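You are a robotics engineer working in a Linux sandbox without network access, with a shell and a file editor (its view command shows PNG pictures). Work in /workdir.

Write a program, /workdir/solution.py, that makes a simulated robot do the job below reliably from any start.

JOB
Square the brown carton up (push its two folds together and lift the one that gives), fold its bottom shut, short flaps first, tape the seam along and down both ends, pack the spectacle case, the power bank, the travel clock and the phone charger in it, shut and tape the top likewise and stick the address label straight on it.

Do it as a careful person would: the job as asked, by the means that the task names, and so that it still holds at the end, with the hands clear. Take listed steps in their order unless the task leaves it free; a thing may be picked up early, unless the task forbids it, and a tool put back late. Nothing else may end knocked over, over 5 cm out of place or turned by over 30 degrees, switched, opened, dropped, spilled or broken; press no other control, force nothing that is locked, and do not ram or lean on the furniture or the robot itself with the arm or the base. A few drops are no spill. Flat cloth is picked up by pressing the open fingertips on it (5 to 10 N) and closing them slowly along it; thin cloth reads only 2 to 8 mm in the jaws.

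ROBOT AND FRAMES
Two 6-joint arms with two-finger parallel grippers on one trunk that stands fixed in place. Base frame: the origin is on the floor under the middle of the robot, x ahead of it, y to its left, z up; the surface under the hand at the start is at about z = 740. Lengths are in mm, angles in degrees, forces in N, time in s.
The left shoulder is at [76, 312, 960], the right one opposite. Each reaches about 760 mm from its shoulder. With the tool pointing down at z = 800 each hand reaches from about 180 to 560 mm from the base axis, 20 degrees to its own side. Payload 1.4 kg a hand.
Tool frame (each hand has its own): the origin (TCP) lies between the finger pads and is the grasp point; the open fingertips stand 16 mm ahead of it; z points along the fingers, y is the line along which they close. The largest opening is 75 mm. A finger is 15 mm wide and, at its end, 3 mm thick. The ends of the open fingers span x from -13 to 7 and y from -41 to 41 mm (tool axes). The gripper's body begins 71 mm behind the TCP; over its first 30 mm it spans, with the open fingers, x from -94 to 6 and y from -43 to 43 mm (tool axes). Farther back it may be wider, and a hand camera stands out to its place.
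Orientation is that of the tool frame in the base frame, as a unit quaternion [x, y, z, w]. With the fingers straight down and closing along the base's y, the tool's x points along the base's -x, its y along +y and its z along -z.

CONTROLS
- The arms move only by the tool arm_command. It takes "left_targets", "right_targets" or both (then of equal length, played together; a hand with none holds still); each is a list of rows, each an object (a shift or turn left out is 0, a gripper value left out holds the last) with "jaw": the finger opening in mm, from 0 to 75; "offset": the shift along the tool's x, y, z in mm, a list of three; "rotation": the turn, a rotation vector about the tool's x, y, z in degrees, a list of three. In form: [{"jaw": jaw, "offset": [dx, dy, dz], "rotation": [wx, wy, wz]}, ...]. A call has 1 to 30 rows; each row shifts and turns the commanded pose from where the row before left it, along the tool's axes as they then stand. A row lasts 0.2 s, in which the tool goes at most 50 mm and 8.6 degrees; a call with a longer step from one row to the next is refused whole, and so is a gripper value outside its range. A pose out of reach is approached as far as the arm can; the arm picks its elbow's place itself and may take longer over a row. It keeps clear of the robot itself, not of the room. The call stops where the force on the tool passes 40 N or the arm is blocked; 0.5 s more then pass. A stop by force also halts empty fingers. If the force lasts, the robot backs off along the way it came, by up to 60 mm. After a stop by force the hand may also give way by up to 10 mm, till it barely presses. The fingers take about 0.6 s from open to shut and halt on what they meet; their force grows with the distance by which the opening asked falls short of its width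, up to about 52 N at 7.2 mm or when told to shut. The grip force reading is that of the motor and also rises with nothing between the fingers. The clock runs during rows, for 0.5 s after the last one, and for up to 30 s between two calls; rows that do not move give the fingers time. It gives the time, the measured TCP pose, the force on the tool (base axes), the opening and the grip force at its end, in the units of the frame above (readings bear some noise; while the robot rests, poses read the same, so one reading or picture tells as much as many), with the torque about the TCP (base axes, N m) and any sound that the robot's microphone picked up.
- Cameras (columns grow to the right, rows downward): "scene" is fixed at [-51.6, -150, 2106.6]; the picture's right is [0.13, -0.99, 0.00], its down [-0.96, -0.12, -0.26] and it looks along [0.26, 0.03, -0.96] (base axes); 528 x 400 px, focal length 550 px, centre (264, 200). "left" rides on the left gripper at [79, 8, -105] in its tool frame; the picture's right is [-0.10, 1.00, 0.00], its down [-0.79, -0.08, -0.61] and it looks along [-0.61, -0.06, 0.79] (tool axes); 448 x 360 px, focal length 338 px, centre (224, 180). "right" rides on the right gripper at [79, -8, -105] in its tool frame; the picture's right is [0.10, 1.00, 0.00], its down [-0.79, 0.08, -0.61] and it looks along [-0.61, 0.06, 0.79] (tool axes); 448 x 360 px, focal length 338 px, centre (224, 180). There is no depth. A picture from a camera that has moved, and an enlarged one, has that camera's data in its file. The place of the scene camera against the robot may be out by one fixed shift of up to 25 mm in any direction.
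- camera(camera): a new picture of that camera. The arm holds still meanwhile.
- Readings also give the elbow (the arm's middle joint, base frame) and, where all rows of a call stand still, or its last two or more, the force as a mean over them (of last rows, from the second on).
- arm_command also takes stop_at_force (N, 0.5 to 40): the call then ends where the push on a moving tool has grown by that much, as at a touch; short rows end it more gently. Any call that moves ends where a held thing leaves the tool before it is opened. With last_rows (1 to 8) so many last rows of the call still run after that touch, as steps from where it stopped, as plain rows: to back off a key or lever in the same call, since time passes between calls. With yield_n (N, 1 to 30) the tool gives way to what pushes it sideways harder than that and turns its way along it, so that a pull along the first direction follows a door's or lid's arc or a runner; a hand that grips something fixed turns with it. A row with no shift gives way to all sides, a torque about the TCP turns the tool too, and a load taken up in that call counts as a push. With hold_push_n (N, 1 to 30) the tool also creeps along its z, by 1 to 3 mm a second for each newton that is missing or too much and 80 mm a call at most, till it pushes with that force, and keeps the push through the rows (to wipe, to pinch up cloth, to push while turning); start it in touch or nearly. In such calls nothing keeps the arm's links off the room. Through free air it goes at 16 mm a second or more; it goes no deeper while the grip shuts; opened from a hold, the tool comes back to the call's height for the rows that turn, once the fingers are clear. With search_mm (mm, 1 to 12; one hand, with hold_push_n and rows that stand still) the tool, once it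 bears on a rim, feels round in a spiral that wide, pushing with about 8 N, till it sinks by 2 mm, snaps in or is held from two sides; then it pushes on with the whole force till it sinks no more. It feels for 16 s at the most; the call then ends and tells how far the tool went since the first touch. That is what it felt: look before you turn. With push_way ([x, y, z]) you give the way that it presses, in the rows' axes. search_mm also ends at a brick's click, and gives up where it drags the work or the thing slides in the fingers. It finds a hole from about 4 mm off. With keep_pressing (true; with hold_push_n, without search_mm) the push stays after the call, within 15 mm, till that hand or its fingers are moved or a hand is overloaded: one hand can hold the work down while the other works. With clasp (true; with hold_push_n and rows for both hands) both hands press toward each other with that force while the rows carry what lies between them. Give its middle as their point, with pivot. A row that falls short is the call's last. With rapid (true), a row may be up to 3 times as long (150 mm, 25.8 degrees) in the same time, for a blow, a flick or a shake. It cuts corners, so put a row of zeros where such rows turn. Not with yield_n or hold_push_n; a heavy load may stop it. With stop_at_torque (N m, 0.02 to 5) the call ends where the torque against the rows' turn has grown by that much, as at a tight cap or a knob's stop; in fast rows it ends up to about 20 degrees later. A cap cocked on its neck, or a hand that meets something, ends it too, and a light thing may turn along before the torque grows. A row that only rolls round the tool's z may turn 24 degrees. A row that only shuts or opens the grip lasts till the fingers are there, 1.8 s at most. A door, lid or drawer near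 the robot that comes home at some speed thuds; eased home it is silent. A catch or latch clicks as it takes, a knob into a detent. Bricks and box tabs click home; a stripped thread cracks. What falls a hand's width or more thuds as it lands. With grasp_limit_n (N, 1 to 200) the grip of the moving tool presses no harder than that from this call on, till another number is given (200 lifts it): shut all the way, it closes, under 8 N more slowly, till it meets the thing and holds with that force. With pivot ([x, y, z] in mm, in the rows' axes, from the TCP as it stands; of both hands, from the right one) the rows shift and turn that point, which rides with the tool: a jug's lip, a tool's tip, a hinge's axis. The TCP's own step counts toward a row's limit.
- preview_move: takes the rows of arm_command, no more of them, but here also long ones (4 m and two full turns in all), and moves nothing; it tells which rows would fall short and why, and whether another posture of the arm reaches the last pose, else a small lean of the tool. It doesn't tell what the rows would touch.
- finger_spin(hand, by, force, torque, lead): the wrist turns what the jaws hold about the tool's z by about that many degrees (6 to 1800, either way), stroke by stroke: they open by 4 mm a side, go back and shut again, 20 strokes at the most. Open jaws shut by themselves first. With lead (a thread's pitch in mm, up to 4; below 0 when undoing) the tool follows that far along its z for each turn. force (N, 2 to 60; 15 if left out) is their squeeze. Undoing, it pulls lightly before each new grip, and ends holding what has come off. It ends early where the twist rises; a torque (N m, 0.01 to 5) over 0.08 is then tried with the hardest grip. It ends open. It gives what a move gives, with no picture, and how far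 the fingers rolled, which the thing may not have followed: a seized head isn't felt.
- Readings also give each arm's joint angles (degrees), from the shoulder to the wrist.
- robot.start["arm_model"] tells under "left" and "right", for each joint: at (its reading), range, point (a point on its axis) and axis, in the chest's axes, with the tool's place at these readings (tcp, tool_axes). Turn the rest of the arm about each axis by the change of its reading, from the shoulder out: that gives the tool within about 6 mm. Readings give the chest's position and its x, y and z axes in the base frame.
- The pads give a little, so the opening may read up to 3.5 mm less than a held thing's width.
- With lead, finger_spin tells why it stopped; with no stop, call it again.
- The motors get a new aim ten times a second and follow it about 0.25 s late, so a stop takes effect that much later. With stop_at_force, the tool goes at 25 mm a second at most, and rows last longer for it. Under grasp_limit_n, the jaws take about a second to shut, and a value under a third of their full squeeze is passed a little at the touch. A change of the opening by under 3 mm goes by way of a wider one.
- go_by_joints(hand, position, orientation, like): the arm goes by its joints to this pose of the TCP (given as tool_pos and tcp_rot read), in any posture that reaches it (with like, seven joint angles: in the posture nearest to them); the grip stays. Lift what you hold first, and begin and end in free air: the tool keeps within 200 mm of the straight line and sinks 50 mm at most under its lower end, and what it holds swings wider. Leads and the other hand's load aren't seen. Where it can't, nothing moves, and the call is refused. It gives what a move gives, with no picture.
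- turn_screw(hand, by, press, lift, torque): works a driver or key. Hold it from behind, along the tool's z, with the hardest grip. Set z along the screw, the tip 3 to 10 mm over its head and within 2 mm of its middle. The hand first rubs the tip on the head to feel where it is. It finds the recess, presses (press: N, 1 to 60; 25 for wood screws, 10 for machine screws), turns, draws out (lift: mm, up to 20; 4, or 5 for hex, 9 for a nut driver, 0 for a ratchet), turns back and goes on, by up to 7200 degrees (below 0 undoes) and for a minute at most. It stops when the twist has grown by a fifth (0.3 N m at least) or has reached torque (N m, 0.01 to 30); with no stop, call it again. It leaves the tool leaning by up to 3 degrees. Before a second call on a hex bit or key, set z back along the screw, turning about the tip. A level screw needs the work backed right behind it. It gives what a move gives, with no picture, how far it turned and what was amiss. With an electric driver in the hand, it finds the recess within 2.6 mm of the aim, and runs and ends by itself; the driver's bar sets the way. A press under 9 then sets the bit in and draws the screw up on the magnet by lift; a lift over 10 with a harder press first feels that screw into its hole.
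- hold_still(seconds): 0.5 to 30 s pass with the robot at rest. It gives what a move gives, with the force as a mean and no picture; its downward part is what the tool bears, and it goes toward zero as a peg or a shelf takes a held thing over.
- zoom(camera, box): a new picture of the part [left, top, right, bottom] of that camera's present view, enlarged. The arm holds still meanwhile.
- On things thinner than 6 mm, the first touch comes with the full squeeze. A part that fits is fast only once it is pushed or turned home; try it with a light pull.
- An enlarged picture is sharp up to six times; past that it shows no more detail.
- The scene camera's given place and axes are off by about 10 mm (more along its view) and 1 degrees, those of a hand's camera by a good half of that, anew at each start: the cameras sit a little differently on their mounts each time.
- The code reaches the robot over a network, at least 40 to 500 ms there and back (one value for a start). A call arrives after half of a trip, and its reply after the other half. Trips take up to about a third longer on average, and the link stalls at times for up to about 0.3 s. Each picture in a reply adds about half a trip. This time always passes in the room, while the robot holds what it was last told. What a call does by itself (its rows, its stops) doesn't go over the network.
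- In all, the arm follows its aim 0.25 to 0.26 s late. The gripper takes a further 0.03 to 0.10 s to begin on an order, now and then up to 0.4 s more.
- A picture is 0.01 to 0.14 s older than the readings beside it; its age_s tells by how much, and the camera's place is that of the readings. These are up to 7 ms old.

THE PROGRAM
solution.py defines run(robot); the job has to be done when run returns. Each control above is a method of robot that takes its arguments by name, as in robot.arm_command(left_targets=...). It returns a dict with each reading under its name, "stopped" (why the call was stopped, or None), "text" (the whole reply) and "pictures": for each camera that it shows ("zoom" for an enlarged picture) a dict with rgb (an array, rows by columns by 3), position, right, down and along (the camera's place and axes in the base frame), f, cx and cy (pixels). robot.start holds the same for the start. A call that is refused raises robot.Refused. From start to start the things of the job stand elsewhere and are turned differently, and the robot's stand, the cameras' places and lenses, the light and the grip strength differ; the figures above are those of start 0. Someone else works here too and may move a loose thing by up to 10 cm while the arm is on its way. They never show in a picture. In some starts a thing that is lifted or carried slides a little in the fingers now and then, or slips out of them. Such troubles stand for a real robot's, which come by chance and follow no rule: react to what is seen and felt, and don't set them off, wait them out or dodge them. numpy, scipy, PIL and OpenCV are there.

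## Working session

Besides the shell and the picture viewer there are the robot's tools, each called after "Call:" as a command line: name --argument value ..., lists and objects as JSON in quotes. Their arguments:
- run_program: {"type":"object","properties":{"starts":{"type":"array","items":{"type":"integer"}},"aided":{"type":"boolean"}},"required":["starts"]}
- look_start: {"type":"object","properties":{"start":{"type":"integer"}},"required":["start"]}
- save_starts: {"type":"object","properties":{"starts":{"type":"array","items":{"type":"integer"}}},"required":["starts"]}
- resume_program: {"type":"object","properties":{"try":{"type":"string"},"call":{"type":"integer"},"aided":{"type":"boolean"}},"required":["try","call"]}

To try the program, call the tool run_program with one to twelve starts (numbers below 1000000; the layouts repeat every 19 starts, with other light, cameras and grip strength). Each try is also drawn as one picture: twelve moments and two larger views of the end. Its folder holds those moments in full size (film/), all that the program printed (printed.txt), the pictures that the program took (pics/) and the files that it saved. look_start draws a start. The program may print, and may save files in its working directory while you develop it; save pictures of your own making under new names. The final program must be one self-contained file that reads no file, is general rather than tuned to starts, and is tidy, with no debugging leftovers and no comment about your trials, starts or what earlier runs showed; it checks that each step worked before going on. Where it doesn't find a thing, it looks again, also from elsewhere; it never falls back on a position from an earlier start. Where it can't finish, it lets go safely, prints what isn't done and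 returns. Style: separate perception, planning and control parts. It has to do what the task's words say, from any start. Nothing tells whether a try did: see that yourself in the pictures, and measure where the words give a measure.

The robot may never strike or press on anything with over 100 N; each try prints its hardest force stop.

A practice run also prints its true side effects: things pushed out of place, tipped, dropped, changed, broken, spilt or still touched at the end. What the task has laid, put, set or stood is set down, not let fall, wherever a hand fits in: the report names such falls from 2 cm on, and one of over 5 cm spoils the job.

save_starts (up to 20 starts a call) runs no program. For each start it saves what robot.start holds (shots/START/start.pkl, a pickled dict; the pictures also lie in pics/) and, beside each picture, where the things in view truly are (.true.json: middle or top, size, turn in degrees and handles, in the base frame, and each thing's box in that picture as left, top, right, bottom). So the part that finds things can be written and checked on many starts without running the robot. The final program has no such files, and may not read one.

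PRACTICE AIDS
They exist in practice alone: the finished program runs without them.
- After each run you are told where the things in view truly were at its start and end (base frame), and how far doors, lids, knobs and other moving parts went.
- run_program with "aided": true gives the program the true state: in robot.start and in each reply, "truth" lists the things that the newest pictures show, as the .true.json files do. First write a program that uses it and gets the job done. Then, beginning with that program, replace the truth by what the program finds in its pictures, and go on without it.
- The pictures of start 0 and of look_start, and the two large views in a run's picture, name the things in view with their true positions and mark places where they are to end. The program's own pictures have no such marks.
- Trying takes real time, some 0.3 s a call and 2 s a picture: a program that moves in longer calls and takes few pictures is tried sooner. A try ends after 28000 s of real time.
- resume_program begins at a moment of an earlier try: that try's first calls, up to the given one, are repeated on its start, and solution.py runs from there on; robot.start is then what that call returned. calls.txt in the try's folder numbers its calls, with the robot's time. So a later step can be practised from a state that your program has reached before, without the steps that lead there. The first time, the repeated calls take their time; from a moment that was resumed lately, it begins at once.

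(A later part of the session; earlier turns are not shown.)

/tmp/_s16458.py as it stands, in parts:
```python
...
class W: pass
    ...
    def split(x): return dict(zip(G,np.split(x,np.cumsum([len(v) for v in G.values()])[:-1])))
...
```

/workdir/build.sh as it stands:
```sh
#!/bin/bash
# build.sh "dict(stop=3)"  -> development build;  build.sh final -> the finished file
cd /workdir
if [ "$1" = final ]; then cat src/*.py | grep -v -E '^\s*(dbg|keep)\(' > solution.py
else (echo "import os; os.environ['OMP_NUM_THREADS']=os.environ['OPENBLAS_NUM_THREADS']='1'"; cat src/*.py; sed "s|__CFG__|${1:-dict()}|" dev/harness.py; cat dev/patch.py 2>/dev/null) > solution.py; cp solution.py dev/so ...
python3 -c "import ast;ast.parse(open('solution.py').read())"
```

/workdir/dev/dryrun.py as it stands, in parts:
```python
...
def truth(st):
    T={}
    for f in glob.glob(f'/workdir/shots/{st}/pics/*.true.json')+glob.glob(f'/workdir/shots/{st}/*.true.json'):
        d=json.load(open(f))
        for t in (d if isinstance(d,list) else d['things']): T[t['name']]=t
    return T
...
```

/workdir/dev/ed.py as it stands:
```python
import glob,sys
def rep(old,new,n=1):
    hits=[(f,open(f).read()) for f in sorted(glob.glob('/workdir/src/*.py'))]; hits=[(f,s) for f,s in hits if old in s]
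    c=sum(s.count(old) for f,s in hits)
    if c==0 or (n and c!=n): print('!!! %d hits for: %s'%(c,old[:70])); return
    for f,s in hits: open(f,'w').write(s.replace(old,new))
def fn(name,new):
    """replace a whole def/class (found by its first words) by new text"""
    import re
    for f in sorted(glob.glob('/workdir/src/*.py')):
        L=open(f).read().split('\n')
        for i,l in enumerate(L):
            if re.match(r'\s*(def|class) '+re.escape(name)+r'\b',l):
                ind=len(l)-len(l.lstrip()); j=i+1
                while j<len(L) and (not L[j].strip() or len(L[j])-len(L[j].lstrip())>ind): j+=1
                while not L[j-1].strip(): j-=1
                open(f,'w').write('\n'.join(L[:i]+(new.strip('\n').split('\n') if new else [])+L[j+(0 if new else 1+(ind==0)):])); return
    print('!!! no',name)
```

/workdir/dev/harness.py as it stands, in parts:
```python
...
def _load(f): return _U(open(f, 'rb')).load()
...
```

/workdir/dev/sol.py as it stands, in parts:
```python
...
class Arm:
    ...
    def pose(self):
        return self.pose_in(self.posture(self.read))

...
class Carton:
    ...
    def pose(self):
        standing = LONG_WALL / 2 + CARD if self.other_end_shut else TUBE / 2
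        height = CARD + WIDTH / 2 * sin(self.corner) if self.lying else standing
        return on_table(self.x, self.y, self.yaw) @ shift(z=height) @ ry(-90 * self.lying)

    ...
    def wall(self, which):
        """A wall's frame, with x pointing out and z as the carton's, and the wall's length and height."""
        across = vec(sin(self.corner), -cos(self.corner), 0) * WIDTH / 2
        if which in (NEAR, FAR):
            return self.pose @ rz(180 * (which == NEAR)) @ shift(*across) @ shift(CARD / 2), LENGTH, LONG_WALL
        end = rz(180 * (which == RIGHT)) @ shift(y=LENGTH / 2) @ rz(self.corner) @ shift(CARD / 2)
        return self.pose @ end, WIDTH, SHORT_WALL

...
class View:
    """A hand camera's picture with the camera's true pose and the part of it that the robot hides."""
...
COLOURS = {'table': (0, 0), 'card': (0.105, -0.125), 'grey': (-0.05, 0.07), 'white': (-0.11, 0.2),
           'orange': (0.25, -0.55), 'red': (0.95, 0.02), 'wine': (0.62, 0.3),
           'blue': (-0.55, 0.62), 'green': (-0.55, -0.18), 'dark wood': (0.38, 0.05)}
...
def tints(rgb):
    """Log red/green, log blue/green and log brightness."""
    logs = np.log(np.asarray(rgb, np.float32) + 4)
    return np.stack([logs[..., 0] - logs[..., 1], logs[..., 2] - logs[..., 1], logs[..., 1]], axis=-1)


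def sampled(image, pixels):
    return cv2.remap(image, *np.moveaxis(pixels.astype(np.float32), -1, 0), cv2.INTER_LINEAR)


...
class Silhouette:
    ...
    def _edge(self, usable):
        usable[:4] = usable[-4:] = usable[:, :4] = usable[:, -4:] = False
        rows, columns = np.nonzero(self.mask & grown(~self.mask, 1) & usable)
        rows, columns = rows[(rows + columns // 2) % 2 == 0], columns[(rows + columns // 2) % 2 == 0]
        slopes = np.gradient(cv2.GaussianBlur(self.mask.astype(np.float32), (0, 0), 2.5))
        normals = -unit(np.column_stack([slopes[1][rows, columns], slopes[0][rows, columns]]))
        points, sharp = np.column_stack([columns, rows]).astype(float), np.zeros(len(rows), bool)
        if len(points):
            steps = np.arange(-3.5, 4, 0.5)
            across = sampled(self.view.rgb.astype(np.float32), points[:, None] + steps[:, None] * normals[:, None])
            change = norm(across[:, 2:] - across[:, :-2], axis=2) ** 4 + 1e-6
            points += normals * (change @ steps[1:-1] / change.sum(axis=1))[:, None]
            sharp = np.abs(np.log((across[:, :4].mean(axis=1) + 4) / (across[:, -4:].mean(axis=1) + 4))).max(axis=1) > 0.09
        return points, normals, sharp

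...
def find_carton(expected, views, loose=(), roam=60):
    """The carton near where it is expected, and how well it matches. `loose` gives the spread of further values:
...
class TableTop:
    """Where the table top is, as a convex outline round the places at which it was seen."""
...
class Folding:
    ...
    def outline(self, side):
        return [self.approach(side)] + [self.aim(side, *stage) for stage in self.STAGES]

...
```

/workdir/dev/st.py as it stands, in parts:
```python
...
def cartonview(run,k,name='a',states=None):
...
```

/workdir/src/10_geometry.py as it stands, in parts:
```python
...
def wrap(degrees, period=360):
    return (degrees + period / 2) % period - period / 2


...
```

View /workdir/v/a.png

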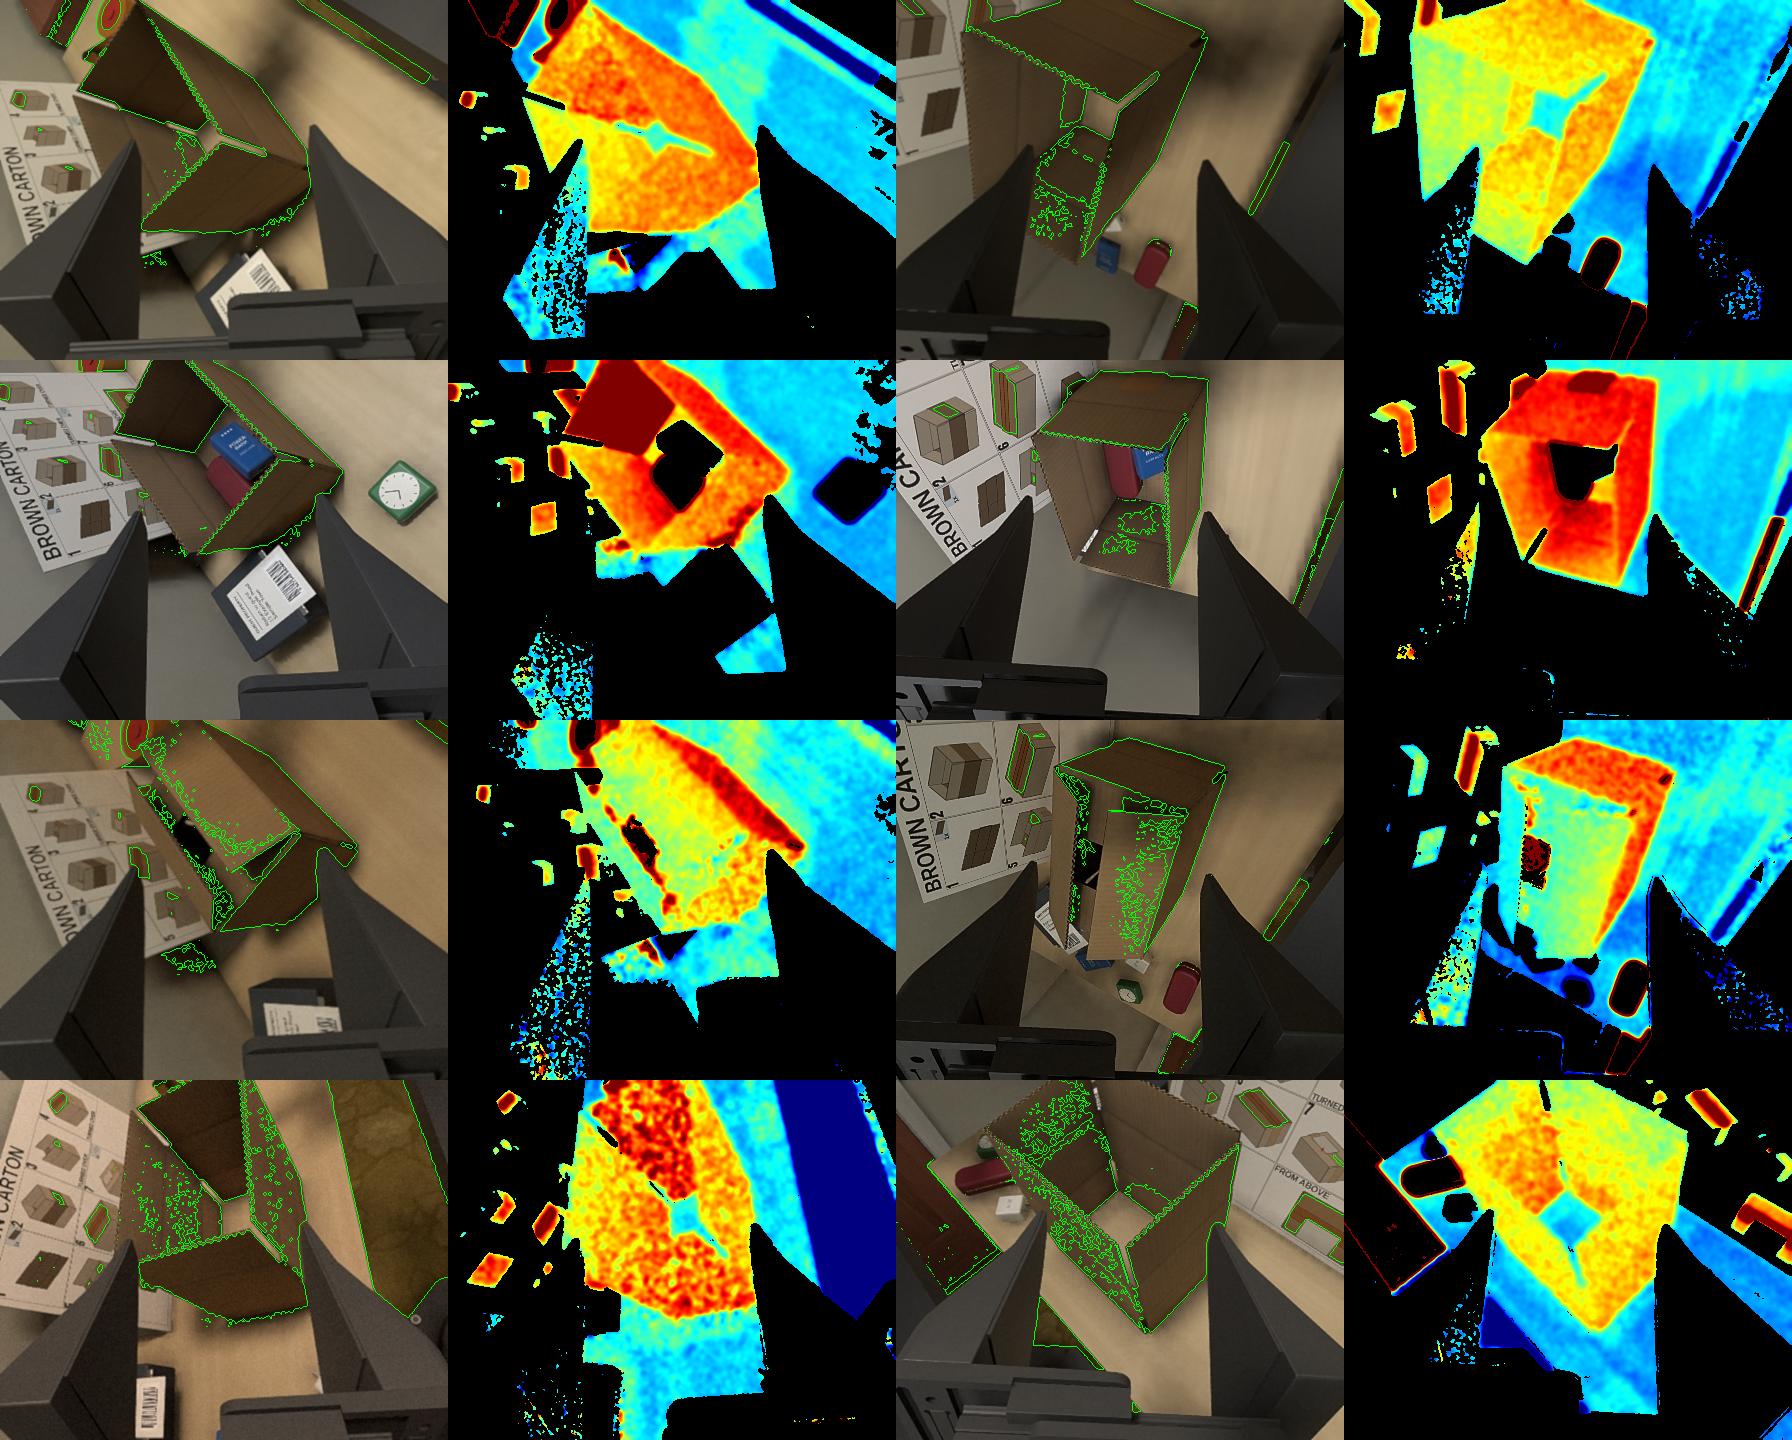

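```bash
cd /workdir && cat > /tmp/ev.py <<'EOF'
import glob,pickle
from multiprocessing import Pool
old=View.coloured
def mk(mode):
    def coloured(self, colours):
        if self._kinds is None:
            tint = tints(cv2.GaussianBlur(self.rgb.astype(np.float32), (0, 0), 0.9)) - self.arm.table_tint
            nearest = np.argmin([(tint[..., 0] - a) ** 2 + (tint[..., 1] - b) ** 2 for a, b in COLOURS.values()], axis=0)
            warm = tint[..., 0] - tint[..., 1] - 0.08 + 0.12 * np.minimum(tint[..., 2], 0)
            w=(nearest<2).astype(np.float32)
            u=cv2.GaussianBlur(w*(tint[...,0]+0.38*tint[...,1]),(0,0),1.6)/(cv2.GaussianBlur(w,(0,0),1.6)+1e-3)
            card={1:u>0.03, 2:(u>0.035)|((warm>0)&(u>0.015)), 3:u+0.15*warm>0.028}[mode]
            nearest = np.where(nearest < 2, card, nearest)
            neutral = np.abs(tint[..., :2] - COLOURS['white']).max(axis=-1) < 0.17
            self._kinds = np.where(neutral & (tint[..., 2] < -0.62), len(COLOURS), nearest).astype(np.uint8)
        return np.isin([*COLOURS, 'black'], colours)[self._kinds]
    return coloured
def one(f):
    (exp,views,loose,found),truth=sol._load(f); t=truth.get('brown carton'); o=[]
    n=int(f.split('k_')[1][:4])
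    for fn in (old,mk(1),mk(2),mk(3)):
        View.coloured=fn
        for v in views: v._kinds=None
        c,q=find_carton(exp,views,loose)
        e=min((c.wall(k)[0][:3,3]-t['centre'] for k in (0,1)),key=norm) if t and t['n']>=n-2 else np.full(3,np.nan)
        o.append((q,*e[:2],wrap(c.yaw-t['yaw']-90,180) if t else np.nan))
    kind='flat' if exp.lying and exp.corner<20 else 'lying' if exp.lying else 'open' if exp.flaps[2]<30 else 'short' if exp.flaps[0]<30 else 'ajar' if exp.flaps[0]<80 else 'shut'
    return f,kind,np.array(o)
fs=sorted(glob.glob('runs/10[0156]_start*/k_*_carton.pkl'))[::3]
print(len(fs))
with Pool(2) as p: R=p.map(one,fs)
pickle.dump(R,open('/tmp/R.pkl','wb'))
for kind in ('flat','lying','open','short','ajar','shut'):
    A=np.array([r[2] for r in R if r[1]==kind]); print(kind,len(A))
    for m in range(4):
        e=norm(A[:,m,1:3],axis=1); print('  ',m,'q',np.percentile(A[:,m,0],(0,10,50))*100,'err',np.nanpercentile(e,(50,90,100)),'yaw',np.nanpercentile(abs(A[:,m,3]),(50,90,100)))
EOF
time dev/py < /tmp/ev.py
```

```text
172
flat 18
   0 q [62.9 76.9 86.8] err [3.2 7.  9.3] yaw [0.3 0.7 1. ]
   1 q [80.6 84.4 88.5] err [ 3.8  7.6 10.1] yaw [0.4 0.6 0.8]
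   2 q [80.1 84.2 89.9] err [ 3.8  7.3 10.1] yaw [0.4 0.6 0.8]
   3 q [79.1 82.1 90. ] err [ 3.4  7.5 10. ] yaw [0.4 0.6 0.8]
lying 20
   0 q [47.  66.9 81.1] err [  2.8  22.4 128.3] yaw [0.2 0.9 2.8]
   1 q [47.1 75.1 87.1] err [  2.8  21.9 130.9] yaw [0.3 1.5 2.1]
   2 q [43.9 72.2 88.8] err [  2.6  21.8 129.7] yaw [0.3 1.3 3.1]
   3 q [44.7 74.9 88.7] err [  2.7  21.7 130.7] yaw [0.3 1.2 2.5]
open 54
   0 q [25.8 58.  73.8] err [ 2.9  8.7 55.9] yaw [0.4 1.1 3.4]
   1 q [30.  77.9 89.7] err [ 3.1  9.  69.2] yaw [0.4 1.  6.5]
   2 q [30.2 77.9 89.9] err [ 3.4  8.8 68.5] yaw [0.3 0.8 9.2]
   3 q [27.2 79.7 91. ] err [ 3.4  8.8 68.5] yaw [0.4 0.9 6.9]
short 21
   0 q [59.8 70.7 85.3] err [3.5 9.1 9.8] yaw [0.5 1.2 1.3]
   1 q [72.  80.3 91. ] err [ 2.8  8.9 10.2] yaw [0.4 1.1 1.5]
   2 q [71.2 81.5 92.3] err [3.  7.7 9.9] yaw [0.5 1.1 1.3]
   3 q [71.9 81.9 92.9] err [3.1 8.3 9.9] yaw [0.5 1.2 1.5]
ajar 24
   0 q [69.2 79.2 90.6] err [ 3.2  5.7 10.4] yaw [0.3 0.7 1.4]
   1 q [69.5 81.7 88.3] err [ 3.2  5.9 10.5] yaw [0.3 0.8 1.4]
   2 q [72.4 83.  89.3] err [ 3.3  5.9 10.5] yaw [0.3 0.8 1.4]
   3 q [74.8 83.3 90.9] err [3.1 5.9 9.8] yaw [0.2 0.7 1.3]
shut 35
   0 q [63.5 79.7 92.8] err [ 2.1  9.  10.6] yaw [0.4 1.  1.2]
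   1 q [67.1 79.2 88.8] err [ 2.1  9.1 13.1] yaw [0.4 1.1 1.4]
   2 q [66.  79.7 90.7] err [ 2.1  9.  13.5] yaw [0.3 1.  1.4]
   3 q [65.7 80.7 91.1] err [ 2.2  9.  13.4] yaw [0.4 1.  1.3]
real	0m58.965s
user	1m51.151s
sys	0m4.081s
```

```bash
cd /workdir && python3 - <<'EOF'
import sys; sys.path.insert(0,'dev')
from ed import *
rep('''            tint = tints(cv2.GaussianBlur(self.rgb.astype(np.float32), (0, 0), 0.9)) - self.arm.table_tint
            nearest = np.argmin([(tint[..., 0] - a) ** 2 + (tint[..., 1] - b) ** 2 for a, b in COLOURS.values()], axis=0)
            warmer_than_table = tint[..., 0] - tint[..., 1] > 0.08 - 0.12 * np.minimum(tint[..., 2], 0)
            nearest = np.where(nearest < 2, warmer_than_table, nearest)     # shadows warm the table's colour too
            neutral = np.abs(tint[..., :2] - COLOURS['white']).max(axis=-1) < 0.17
            self._kinds = np.where(neutral & (tint[..., 2] < -0.62), len(COLOURS), nearest).astype(np.uint8)
''','''            self._kinds = colour_kinds(tints(blurred(self.rgb, 0.9)) - self.arm.table_tint)
''')
rep('''def sampled(image, pixels):''','''def blurred(image, width):
    return cv2.GaussianBlur(image.astype(np.float32), (0, 0), width)


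def colour_kinds(tint):
    """For each pixel, the number of its colour; black comes after the others.

    Card and table are told apart mainly by a redness that the warmth of light and shade leaves as it is.
    """
    red, blue, bright = np.moveaxis(tint, -1, 0)
    nearest = np.argmin([(red - a) ** 2 + (blue - b) ** 2 for a, b in COLOURS.values()], axis=0)
    brownish = nearest < 2
    redness = blurred(brownish * (red + 0.38 * blue), 1.6) / (blurred(brownish, 1.6) + 1e-3)
    warmth = red - blue + 0.12 * np.minimum(bright, 0)
    nearest = np.where(brownish, (redness + 0.15 * warmth > 0.04) | (warmth > 0.2), nearest)
    black = (np.abs(tint[..., :2] - COLOURS['white']).max(axis=-1) < 0.17) & (bright < -0.62)
    return np.where(black, len(COLOURS), nearest).astype(np.uint8)


def sampled(image, pixels):''')
rep('''np.gradient(cv2.GaussianBlur(self.mask.astype(np.float32), (0, 0), 2.5))''','''np.gradient(blurred(self.mask, 2.5))''')
EOF
./build.sh "dict()"; dev/py <<'EOF'
import glob
for f in sorted(glob.glob('runs/10[56]_start*/k_*_survey.pkl')):
    (views,leaf),truth=sol._load(f)
    a=TableTop(views,leaf.pose[0,3]+20)
    for v in views: v._kinds=None
    b=TableTop(views,leaf.pose[0,3]+20)
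    L=truth['carton leaflet']['centre']
    print(f[5:16],L[:2],a.outline.min(0),a.outline.max(0),b.outline.min(0),b.outline.max(0))
o=[]
for f in sorted(glob.glob('runs/10[6]_start*/k_*_carton.pkl')):
    (exp,views,loose,found),truth=sol._load(f)
    if loose!=(5,): continue
    for v in views: v._kinds=None
    o.append('%.2f/%.2f'%(find_carton(exp,views,loose)[1],find_carton(replace(exp,lying=not exp.lying),views,loose)[1]))
print(o)
EOF
```

```text
105_start10 [564.0, -310.0] [[ 160. -850.]] [[560. 310.]] [[ 160. -850.]] [[560. 310.]]
105_start15 [568.0, -310.0] [[ 150. -680.]] [[560. 300.]] [[ 150. -680.]] [[560. 300.]]
105_start16 [568.0, -260.0] [[ 150. -810.]] [[560. 340.]] [[ 150. -810.]] [[560. 340.]]
105_start17 [662.0, -267.0] [[ 260. -780.]] [[650. 440.]] [[ 260. -780.]] [[650. 440.]]
105_start18 [559.0, -191.0] [[ 150. -730.]] [[550. 410.]] [[ 160. -730.]] [[550. 410.]]
105_start2/ [569.0, -210.0] [[ 160. -790.]] [[560. 370.]] [[ 160. -790.]] [[560. 370.]]
105_start3/ [705.0, -270.0] [[ 310. -830.]] [[700. 360.]] [[ 310. -830.]] [[700. 360.]]
105_start8/ [569.0, -210.0] [[ 150. -780.]] [[560. 380.]] [[ 170. -780.]] [[560. 380.]]
106_start15 [568.0, -310.0] [[ 150. -880.]] [[560. 290.]] [[ 150. -880.]] [[560. 290.]]
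106_start16 [568.0, -260.0] [[ 160. -830.]] [[570. 350.]] [[ 170. -830.]] [[570. 350.]]
106_start17 [662.0, -267.0] [[ 260. -830.]] [[650. 540.]] [[ 260. -830.]] [[650. 540.]]
106_start18 [559.0, -191.0] [[ 160. -730.]] [[550. 410.]] [[ 160. -730.]] [[550. 410.]]
106_start22 [705.0, -270.0] [[ 310. -830.]] [[700. 340.]] [[ 310. -830.]] [[700. 340.]]
106_start31 [718.0, -260.0] [[ 310. -840.]] [[710. 350.]] [[ 310. -840.]] [[710. 350.]]
['0.86/0.61', '0.92/0.51', '0.91/0.47', '0.89/0.58', '0.94/0.78', '0.93/0.72', '0.69/0.66', '0.87/0.53', '0.89/0.56', '0.87/0.44', '0.95/0.66', '0.89/0.65', '0.92/0.67', '0.91/0.67', '0.90/0.57', '0.92/0.47', '0.85/0.56', '0.93/0.78', '0.88/0.58', '0.94/0.61', '0.90/0.51', '0.67/0.40', '0.90/0.76', '0.94/0.75', '0.86/0.57', '0.89/0.63', '0.90/0.46', '0.70/0.39', '0.94/0.72', '0.94/0.66']
```

```bash
cd /workdir && dev/seg 106 31 621 724 200 | sed 's/b[bt]f:[0-9]*//g; s/[lr][bt]f:[0-9]*//g; s/fbf:[0-9]*//g; s/[lrb]w:[0-9]*//g; s/  */ /g' | grep -v "^[0-9]* arm l.*r\[" | cut -c1-170
```

```text
621 hol c500,-118,792 y-89 t90 ? ftf:53 ? 
# 621 DONE 16 clock 1330.3 real 1667.5 cpu 204.2
# 621 STEP 17 taping the top
# 621 hold {tilt=42.0} 0.0 
622 arm l[423,-30,943] w72 c500,-118,792 y-89 t90 ftf:53 ? 
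623 arm l[424,-31,898] w72 c500,-118,792 y-89 t90 ftf:53 ? 
# 623 hold [ 0.8 -1.4 -3.6] c500,-118,792 y-89 t90 ftf:53 ? 
624 arm l[421,-28,876] w60 c499,-118,792 y-89 t90 ftf:75 ? 
# 624 hold [-1.7 0.1 -5.4] c499,-118,792 y-89 t90 ftf:75 ? 
625 arm l[420,-27,861] w43 c500,-118,792 y-89 t90 ftf:90 ? 
# 625 hold [-2.1 0.3 -4.7] c500,-118,792 y-89 t90 ftf:90 ? 
626 arm l[419,-27,860] w37 c500,-118,792 y-89 t90 ftf:90 ? 
# 626 lead l 98/17 [ 0 6 4 6 6 -1]
# 626 hold [-3.3 -1.2 2.3] c500,-118,792 y-89 t90 ftf:90 ? 
627 arm r[284,-313,1088] w75 c500,-118,792 y-89 t90 ftf:90 ? 
628 arm r[284,-313,1088] w75 c500,-118,792 y-89 t90 ftf:90 ? 
# 629 carton 0.94 419,-123/0.7 c91.1 f[90 90 90 90] err [-3.8 -2.1 1.9] | c500,-118,792 y-89 t90 ftf:90 ? 
# 629 taping {tilt=4.0 last_lean=82.0 drift=5.0 x=-55.0 y=10.0 yaw=-68.0 pitch=-30.0 roll=25.0} 0.0 
630 arm r[452,-652,889] w75 c500,-118,792 y-89 t90 ftf:90 ? ? 
631 arm r[434,-706,843] w75 c500,-118,792 y-89 t90 ftf:90 ? ? 
632 arm r[434,-706,844] w75 c500,-118,792 y-89 t90 ftf:90 ? ? 
# 633 spot tape gun 1.0 494,-654/20 err -4.4,-1.9/-1.2
634 arm r[446,-705,812] w56 c500,-118,792 y-89 t90 ftf:90 ? ? 
635 arm r[448,-704,810] w56 c500,-118,792 y-89 t90 ftf:90 ? ? 
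636 arm r[448,-704,773] w56 c500,-118,792 y-89 t90 ftf:90 ? ? 
637 arm r[447,-704,767] w56 c500,-118,792 y-89 t90 ftf:90 ? ? 
638 arm r[448,-704,767] w56 c500,-118,792 y-89 t90 ftf:90 ? ? 
639 arm r[446,-701,768] w56 c500,-118,792 y-89 t90 ftf:90 ? ? 
# 639 grasp [-2.5 1.9 -1.1]
# 640 spot tape gun 0.9 494,-655/21 err -4.4,-3.0/-0.3
641 arm r[447,-702,768] w22 c500,-118,792 y-89 t90 ftf:90 ? ? 
642 arm r[441,-694,835] w22 c500,-118,792 y-89 t90 ftf:90 ? ? 
643 arm r[426,-463,954] w22 c500,-118,792 y-89 t90 ftf:90 ? ? 
644 arm r[416,-450,956] w22 c500,-118,792 y-89 t90 ftf:90 ? ? 
645 arm r[416,-392,959] w22 c500,-118,792 y-89 t90 ftf:90 ? ? 
646 arm r[418,-393,952] w22 c500,-118,792 y-89 t90 ftf:90 ? ? 
647 arm r[419,-393,960] w22 c500,-118,792 y-89 t90 ftf:90 ? ? 
648 arm r[418,-398,958] w22 c500,-118,792 y-89 t90 ftf:90 ? ? 
649 arm r[418,-380,970] w22 c500,-118,792 y-89 t90 ftf:90 ? ? !! heard: rip
650 arm r[416,-380,1002] w22 c500,-118,792 y-89 t90 ftf:90 ? ? !! heard: rip
# 650 roll [ -1.8 -125.6 -3.2] [-1.8 -0.2 -1.2] rr c500,-118,792 y-89 t90 ftf:90 ? ?
651 arm r[416,-282,1069] w22 c500,-118,792 y-89 t90 ftf:90 ? ? 
# 651 roll [ -0.5 -97.4 17.9] [-0.5 -0.1 -0.1] c500,-118,792 y-89 t90 ftf:90 ? ?
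652 arm r[417,-163,1059] w22 c500,-118,792 y-89 t90 ftf:90 ? ? !! heard: rip, rip, rip
# 652 roll [ 4.7 32. 18.4] [4.6 7. 6.4] rrr c500,-118,792 y-89 t90 ftf:90 ? ?
653 arm l[421,-6,896] w36 c500,-118,792 y-89 t90 ftf:90 ? ? 
654 arm l[270,387,1017] w36 ? c500,-118,792 y-89 t90 ? ftf:90 ? 
655 arm r[419,107,1013] w22 ? c500,-118,792 y-89 t90 ftf:90 ? 
# 655 roll [ 3. 84. 14.] [-0.3 -7.4 2. ] ? c500,-118,792 y-89 t90 ftf:90 ? 
# 655 SETBACK the tape did not run on | <lambda>:2639 tape:2433 lay_strip:2455 roll:2418
656 arm r[419,107,1013] w22 ? c500,-118,792 y-89 t90 ftf:90 ? 
658 arm r[420,102,1071] w22 ? c500,-118,792 y-89 t90 ? ftf:90 ? !! heard: snap
659 arm l[271,384,1012] w36 ? c500,-118,792 y-89 t90 ? ftf:90 ? 
660 arm r[514,-555,1332] w22 ? ? c500,-118,792 y-89 t90 ? ftf:90? ? ? ? ? 
661 arm r[429,-696,824] w22 ? ? c500,-118,792 y-89 t90 ? ftf:90? ? ? ? ? 
662 arm r[441,-708,782] w22 ? ? c500,-118,792 y-89 t90 ? ftf:90? ? ? ? ? 
663 arm r[448,-710,774] w22 ? ? c500,-118,792 y-89 t90 ? ftf:90? ? ? ? ? 
# 663 set down [ 0.2 -1.7 7.4] 21.6
664 arm r[445,-709,773] w22 ? ? c500,-118,792 y-89 t90 ? ftf:90? ? ? ? ? 
665 arm r[444,-708,773] w56 ? ? c500,-118,792 y-89 t90 ? ftf:90? ? ? ? ? 
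666 arm r[444,-710,855] w56 ? ? c500,-118,792 y-89 t90 ? ftf:90? ? ? ? ? 
# 671 carton 0.97 418,-123/1.0 c90.9 f[90 90 90 90] err [-5.4 -2.2 1.9] | ? c500,-118,792 y-89 t90 ? ftf:90 
# 675 carton 0.89 419,-123/0.8 c90.6 f[71 90 88 88] err [-4.8 -3.4 1.9] | ? c500,-118,792 y-89 t90 ? ftf:90 
# 675 hold {tilt=42.0} 0.0 
676 arm l[420,-34,942] w72 c500,-118,792 y-89 t90 ftf:90 ? 
677 arm l[421,-35,896] w72 c500,-118,792 y-89 t90 ftf:90 ? 
# 677 hold [-0.6 -3.2 -4.3] c500,-118,792 y-89 t90 ftf:90 ? 
678 arm l[413,-23,864] w60 c500,-118,792 y-89 t90 ftf:90 ? 
# 678 hold [ -8.4 8.1 -18.1] c500,-118,792 y-89 t90 ftf:90 ? 
679 arm l[414,-24,861] w44 c500,-119,792 y-89 t90 ftf:90 ? 
# 679 hold [-6. 6. -4.6] c500,-119,792 y-89 t90 ftf:90 ? 
680 arm l[412,-24,860] w37 c500,-119,792 y-89 t90 ftf:90 ? 
# 680 hold [-6.9 5.8 2.1] c500,-119,792 y-89 t90 ftf:90 ? 
681 arm r[288,-301,1101] w75 c500,-119,792 y-89 t90 ftf:90 ? 
682 arm r[288,-302,1101] w75 c500,-119,792 y-89 t90 ftf:90 ? 
# 683 carton 0.94 420,-123/0.6 c90.6 f[90 90 90 90] err [-3.4 -2.8 1.9] | c500,-119,792 y-89 t90 ftf:90 ? 
# 683 taping {tilt=4.0 last_lean=82.0 drift=5.0 x=-55.0 y=10.0 yaw=-68.0 pitch=-30.0 roll=25.0} 0.0 
684 arm r[470,-636,904] w75 c500,-119,792 y-90 t90 ftf:90 ? ? 
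685 arm r[432,-695,821] w75 c500,-119,792 y-90 t90 ftf:90 ? ? 
686 arm r[431,-694,819] w75 c500,-119,792 y-90 t90 ftf:90 ? ? 
# 687 spot tape gun 1.0 492,-657/20 err -7.5,-0.5/-0.6
688 arm r[438,-706,797] w56 c500,-119,792 y-90 t90 ftf:90 ? ? 
689 arm r[443,-702,805] w56 c500,-119,792 y-90 t90 ftf:90 ? ? 
690 arm r[443,-700,804] w56 c500,-119,792 y-90 t90 ftf:90 ? ? 
691 arm r[443,-699,799] w56 c500,-119,792 y-90 t90 ftf:90 ? ? 
692 arm r[443,-700,765] w56 c500,-119,792 y-90 t90 ftf:90 ? ? 
693 arm r[448,-706,766] w56 c500,-119,792 y-90 t90 ftf:90 ? ? 
694 arm r[447,-706,766] w56 c500,-119,792 y-90 t90 ftf:90 ? ? 
695 arm r[448,-706,767] w56 c500,-119,792 y-90 t90 ftf:90 ? ? 
# 695 grasp [ 0.3 1.3 -2.9]
# 696 spot tape gun 0.9 493,-659/22 err -6.5,-2.8/1.2
697 arm r[448,-706,769] w22 c500,-119,792 y-90 t90 ftf:90 ? ? 
698 arm r[432,-686,810] w22 c500,-119,792 y-90 t90 ftf:90 ? ? 
699 arm r[436,-480,947] w22 c500,-119,792 y-90 t90 ftf:90 ? ? 
700 arm r[417,-451,955] w22 c500,-119,792 y-90 t90 ftf:90 ? ? 
701 arm r[416,-392,957] w22 c500,-120,792 y-90 t90 ftf:90 ? ? 
702 arm r[417,-392,956] w22 c500,-120,792 y-90 t90 ftf:90 ? ? 
703 arm r[419,-398,958] w22 c500,-120,792 y-90 t90 ftf:90 ? ? 
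704 arm r[420,-396,958] w22 c500,-120,792 y-90 t90 ftf:90 ? ? 
705 arm r[417,-380,969] w22 c500,-120,792 y-90 t90 ftf:90 ? ? !! heard: rip
706 arm r[415,-381,1004] w22 c500,-120,792 y-90 t90 ftf:90 ? ? !! heard: rip
# 706 roll [ -1.9 -125.9 -2.4] [-1.9 -0.6 -0.4] rr c500,-120,792 y-90 t90 ftf:90 ? ?
707 arm r[415,-282,1067] w22 c501,-120,792 y-90 t90 ftf:90 ? ? 
# 707 roll [ -2.3 -96.2 16.9] [-2.3 1.2 -1.1] c501,-120,792 y-90 t90 ftf:90 ? ?
708 arm r[416,-164,1058] w22 c501,-120,792 y-90 t90 ftf:90 ? ? !! heard: rip, rip, rip
# 708 roll [ 2. 31.4 17.6] [1.9 6.4 5.6] rrr c501,-120,792 y-90 t90 ftf:90 ? ?
709 arm l[417,-1,893] w36 c501,-120,792 y-90 t90 ftf:90 ? ? 
710 arm l[273,386,1016] w36 ? c501,-120,792 y-90 t90 ? ftf:90 ? 
711 arm r[419,107,1012] w22 ? c501,-120,792 y-90 t90 ftf:90 ? !! heard: rip, rip, rip
# 711 roll [ 1.3 85.6 13.1] [-1.9 -5.9 1.1] rrr ? c501,-120,792 y-90 t90 ftf:90 ? 
712 arm r[426,205,896] w22 ? c501,-120,792 y-90 t90 ftf:90 ? ? 
# 712 roll [ 9. 131.3 -19.7] [-3. 0.9 -3.7] ? c501,-120,792 y-90 t90 ftf:90 ? ?
713 arm l[364,-110,891] w0 c501,-120,792 y-90 t90 ? ftf:90 ? 
714 arm l[362,-112,863] w0 c500,-120,792 y-90 t90 ? ftf:90 ? 
715 arm r[420,198,875] w22 c501,-121,792 y-90 t90 ? ftf:90 ? !! heard: rip
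# 715 roll [ 1.5 127.7 -39.7] [-3.5 2.3 -1.7] r c501,-121,792 y-90 t90 ? ftf:90 ? 
716 arm r[420,199,858] w22 c501,-121,792 y-90 t90 ? ftf:90 ? !! heard: rip, snap, rip
# 716 end [-3.4 2.7 -2.4] ['rip', 'snap', 'rip']
717 arm r[431,203,857] w22 c501,-121,792 y-90 t90 ? ftf:90 ? 
718 arm l[367,-109,892] w0 c501,-121,792 y-90 t90 ? ftf:90 ? 
719 arm l[272,384,1018] w0 ? c501,-121,792 y-90 t90 ftf:90 ? ? 
720 arm r[431,142,997] w22 ? c501,-121,792 y-90 t90 ftf:90 ? ? !! heard: snap
# 720 parted [ 1.1 0.4 -6.5] ['rip', 'snap', 'rip', 'snap']
721 arm r[411,-272,1108] w22 c501,-121,792 y-90 t90 ? ftf:90 ? 
# 721 SETBACK the right arm cannot take the pose that is needed [from: ] [to: r0J3=15 r0*J3=14] | <lambda>:2639 tape:2436 set_down:1940 travel:1799
722 arm r[411,-272,1108] w22 c501,-121,792 y-90 t90 ? ftf:90 ? 
724 arm l[272,384,1012] w0 c501,-121,792 y-90 t90 ? ftf:90 ? 
# 724 SETBACK the right arm cannot take the pose that is needed [from: ] [to: r0J3=15 r0*J3=14] | recover:2057 set_down:1940 travel:1799 swing_to:1816
# 724 Traceback (most recent call last):
```

```bash
cd /workdir && grep -H " roll \[" runs/10[0156]_start*/log.txt | python3 -c "
import sys,re
for l in sys.stdin:
    m=re.match(r'runs/(\S+)/log.txt:# (\d+) roll \[(.*?)\] \[(.*?)\] (\w*) ',l)
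    p=[float(v) for v in m[3].split()]
    if 0<p[1]<100: print(m[1].replace('_start','/') if p[1]<50 else '',[round(v) for v in p],m[5],end=';' if p[1]<50 else '\n')
" | paste - - | cut -c1-150; dev/py <<'EOF'
cartonview('106_start31',671)
EOF
```

```text
100/2 [4, 27, 16] rrr; [-4, 86, 12] rrr	100/2 [1, 29, 15] rrr; [-5, 88, 10] rrr
100/2 [4, 26, 14] rrr; [-2, 88, 9] rrr	100/2 [4, 26, 15] rrr; [-3, 85, 10] rrr
100/4 [4, 25, 12] rrr; [-2, 83, 10] rrr	100/4 [3, 24, 11] rrr; [-3, 84, 9] rrr
100/5 [5, 29, 17] rrr; [-2, 86, 10] rrr	100/5 [3, 28, 12] rrr; [-2, 88, 7] rrr
100/6 [1, 26, 11] rrr; [-2, 88, 9] rrr	100/6 [4, 28, 15] rrr; [-4, 89, 10] rrr
100/7 [0, 27, 13] rrr; [-5, 88, 10] rrr	100/7 [-1, 26, 12] rrr; [-4, 90, 8] rrrr
101/10 [2, 24, 12] rrr; [3, 88, 11] rrrr	101/11 [3, 29, 15] rrr; [0, 85, 10] rrr
101/11 [2, 30, 16] rrr; [-1, 86, 11] rrr	101/13 [4, 26, 13] rrr; [2, 84, 13] rrr
101/13 [2, 22, 10] rrr; [2, 85, 10] rrr	101/14 [5, 30, 21] rrr; [0, 82, 15] rrr
101/14 [1, 28, 17] rrr; [-2, 85, 12] rrr	101/9 [8, 25, 15] rrr; [3, 83, 10] rrr
101/9 [8, 25, 13] rrr; [6, 82, 8] rrr	105/10 [3, 28, 12] rrr; [0, 86, 11] rrr
105/10 [2, 28, 13] rrr; [2, 86, 11] rrr	105/18 [3, 27, 14] rrr; [0, 86, 10] rrr
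105/2 [4, 27, 15] rrr; [1, 85, 11] rrr	105/2 [-2, 20, 9] rrr; [4, 88, 7] rrrr
105/2 [-2, 20, 8] rrr; [6, 91, 7] rrr	105/3 [3, 18, 13] rsr;105/3 [6, 30, 16] rrr; [2, 86, 11] rrr
105/3 [7, 29, 17] rrr; [3, 86, 11] rrr	105/8 [3, 29, 15] rrr; [0, 85, 11] rrr
105/8 [2, 27, 12] rrr; [0, 85, 8] rrr	106/15 [5, 32, 16] rrr; [3, 82, 16] rr
106/15 [-2, 32, 11] rrr; [4, 85, 12] rrr	106/17 [0, 32, 14] rrr; [0, 85, 13] rrr
106/17 [-2, 31, 12] rrr; [1, 87, 10] rrr	106/18 [0, 30, 7] rrr; [4, 91, 5] rrr
106/18 [0, 30, 8] rrr; [4, 93, 5] rrr	106/22 [2, 32, 17] rrr; [1, 89, 12] rrr
106/22 [-2, 30, 13] rrr; [0, 88, 9] rrr	106/31 [7, 33, 22] rrr; [3, 84, 17] rrr
106/31 [5, 32, 18] rrr; [3, 84, 14] 	106/31 [2, 31, 18] rrr; [1, 86, 13] rrr
expected Carton(x=np.float64(419.49905511985844), y=np.float64(-122.56819539271075), yaw=np.float64(0.73720524847229), corner=np.float64(91.132785286327), flaps=(np.float64(90.0), np.float64(90.0), np.float64(90.0), np.float64(90.0)), lying=False, other_end_shut=True) 
found Carton(x=np.float64(417.90699238061706), y=np.float64(-122.71528339812888), yaw=np.float64(1.006562669345999), corner=np.float64(90.8692028492912), flaps=(np.float64(90.0), np.float64(90.0), np.float64(90.0), np.float64(90.0)), lying=False, other_end_shut=True) 0.9657348963029756 
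chosen Carton(x=np.float64(417.90699238061706), y=np.float64(-122.71528339812888), yaw=np.float64(1.006562669345999), corner=np.float64(90.8692028492912), flaps=(np.float64(90.0), np.float64(90.0), np.float64(90.0), np.float64(90.0)), lying=False, other_end_shut=True)
```

View /workdir/v/a.png

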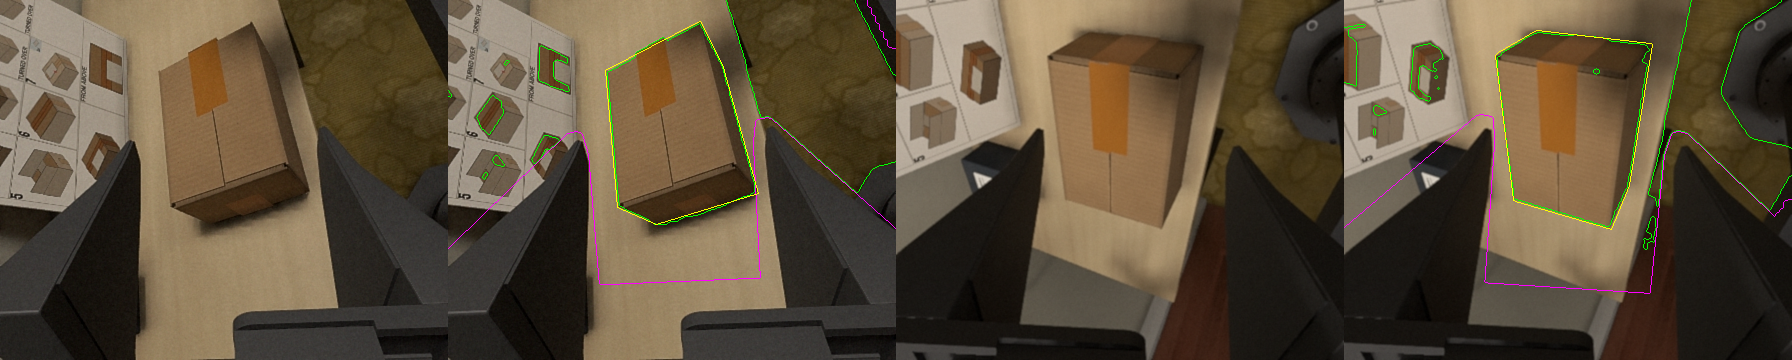

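```bash
cd /workdir && cat > dev/s <<'EOF'
#!/bin/bash
# s RUN START from to [width] : log segment without truth columns
/workdir/dev/seg $1 $2 $3 $4 600 | sed -E 's/\b[bflr][bt]?[fw]:-?[0-9]+\??//g; s/\bc-?[0-9]+,-?[0-9]+,[0-9]+ y-?[0-9]+ t[0-9]+\??//; s/  */ /g' | cut -c1-${5:-170}
EOF
chmod +x dev/s; dev/s 106 17 79 175 190
```

```text
79 hol 
# 79 DONE 1 clock 145.2 real 184.9 cpu 10.0
# 79 STEP 2 making room
80 arm r[269,-390,1028] w75 
# 80 shift plan phone charger [26.9 26.8 37.6 37.6]
81 arm l[444,16,842] w75 
82 arm l[444,16,842] w75 
# 83 spot phone charger 0.9 448,17/-103 err -7.5,-4.1/-0.6
84 arm l[450,19,812] w75 
85 arm l[451,19,808] w75 
86 arm l[451,20,806] w75 
87 arm l[452,19,812] w75 
88 arm l[450,20,772] w75 
89 arm l[451,19,772] w75 
90 arm l[451,19,772] w75 
91 arm l[452,18,771] w75 
# 91 grasp [-0.8 1.1 -0.1]
# 92 spot phone charger 0.7 453,31/72 err -2.5,9.9/-5.9
93 arm l[451,18,771] w75 
94 arm l[451,18,771] w75 
95 arm l[454,18,838] w75 
96 arm l[399,43,950] w75 
97 arm l[398,43,949] w75 
# 98 spot phone charger 0.9 447,15/-103 err -8.2,-6.1/-0.7
# 98 shift plan phone charger [29.8 29.8 39.4 39.4]
99 arm l[451,18,840] w75 
100 arm l[451,19,821] w75 
101 arm l[450,18,820] w75 
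102 arm l[450,18,820] w75 
103 arm l[450,18,819] w75 
104 arm l[447,23,766] w75 !! stopped in row 5 (left hand): the force on the tool passed its limit at 40 N (the readings are from after the stop); the commanded pose is now the measured one
# 104 lead l 22/3 [-1 2 0 -3 -3 -1]
# 104 SETBACK stopped in row 5 (left hand): the force on the tool passed its limit at 40 N (the readings are from after the stop); the commanded pose is now the measured one | make_room:2172
105 arm l[447,23,766] w75 r[270,-392,1031] w75 
106 arm l[420,19,820] w75 
107 go_ l[418,19,822] w75 
108 go_ r[270,-390,1031] w75 
109 arm l[328,-56,1056] w75 r[302,-461,1002] w75 
110 arm l[328,-56,1056] w75 r[302,-461,1002] w75 
# 112 carton 0.90 419,-281/-7.8 c1.6 f[0 0 0 0] err [-9.2 -0.6 -0.3] | 
113 arm r[270,-388,1029] w75 
# 113 shift plan phone charger [29.8 29.8 39.4 39.4]
114 arm l[452,15,844] w75 
115 arm l[452,16,843] w75 
# 116 spot phone charger 1.0 448,16/-102 err -7.2,-4.6/-0.2
117 arm l[451,18,821] w75 
118 arm l[452,20,795] w75 
119 arm l[451,15,806] w75 
120 arm l[450,15,811] w75 
121 arm l[450,14,774] w75 
122 arm l[452,18,773] w75 
# 122 grasp [-1.1 0.5 1.2]
# 123 spot phone charger 0.7 452,34/82 err -3.4,13.2/4.1
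124 arm l[451,17,774] w75 
125 arm l[451,17,774] w75 
126 arm l[451,21,842] w75 
127 arm l[403,39,932] w75 
128 arm l[402,39,932] w75 
# 129 spot phone charger 0.8 447,16/-102 err -8.2,-5.3/0.2
# 129 shift plan phone charger [32.4 32.4 40.7 40.7]
130 arm l[450,19,843] w75 
131 arm l[451,17,822] w75 
132 arm l[451,17,820] w75 
133 arm l[451,17,819] w75 
134 arm l[451,17,819] w75 
135 arm l[451,17,815] w75 
136 arm l[452,13,816] w75 
137 arm l[451,13,816] w75 
138 arm l[454,8,878] w75 
139 arm l[397,15,940] w75 
140 arm l[397,15,940] w75 
# 141 spot phone charger 1.0 447,15/-102 err -8.4,-6.0/-0.2
# 141 shift plan phone charger [30.4 30.4 39.7 39.7]
142 arm l[448,20,841] w75 
143 arm l[449,19,841] w75 
# 144 spot phone charger 0.9 449,17/-98 err -6.5,-4.4/3.5
145 arm l[453,16,824] w75 
146 arm l[452,16,822] w75 
147 arm l[451,16,820] w75 
148 arm l[450,21,788] w75 
149 arm l[445,23,764] w74 
150 arm l[446,22,765] w75 
151 arm l[447,18,766] w75 
152 arm l[450,19,774] w74 
# 152 grasp [-3.2 2. 1.6]
# 153 spot phone charger 0.7 452,35/86 err -3.0,13.7/7.7
154 arm l[451,18,778] w75 
155 arm l[451,18,778] w75 
156 arm l[448,21,820] w75 
157 arm l[398,40,935] w75 
158 arm l[396,42,931] w75 
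# 159 spot phone charger 0.8 447,16/-102 err -8.1,-5.0/0.2
# 159 shift plan phone charger [32.6 32.6 40.8 40.8]
160 arm l[452,19,839] w75 
161 arm l[454,18,822] w75 
162 arm l[453,17,821] w75 
163 arm l[453,17,820] w75 
164 arm l[453,17,820] w75 
165 arm l[453,17,817] w74 
166 arm l[453,16,821] w75 
167 arm l[453,16,821] w75 
168 arm l[449,17,880] w75 
169 arm l[405,28,922] w75 
170 arm l[404,28,922] w75 
# 171 spot phone charger 1.0 447,16/-103 err -7.8,-5.2/-0.6
# 171 SETBACK the phone charger could not be gripped | make_room:2172 move_item:2019 carry:2011 pick_up:2032
172 arm l[403,29,920] w75 r[270,-386,1028] w75 
173 arm l[362,-77,996] w75 r[228,-479,974] w75 
174 arm l[362,-77,996] w75 r[228,-479,974] w75 
```

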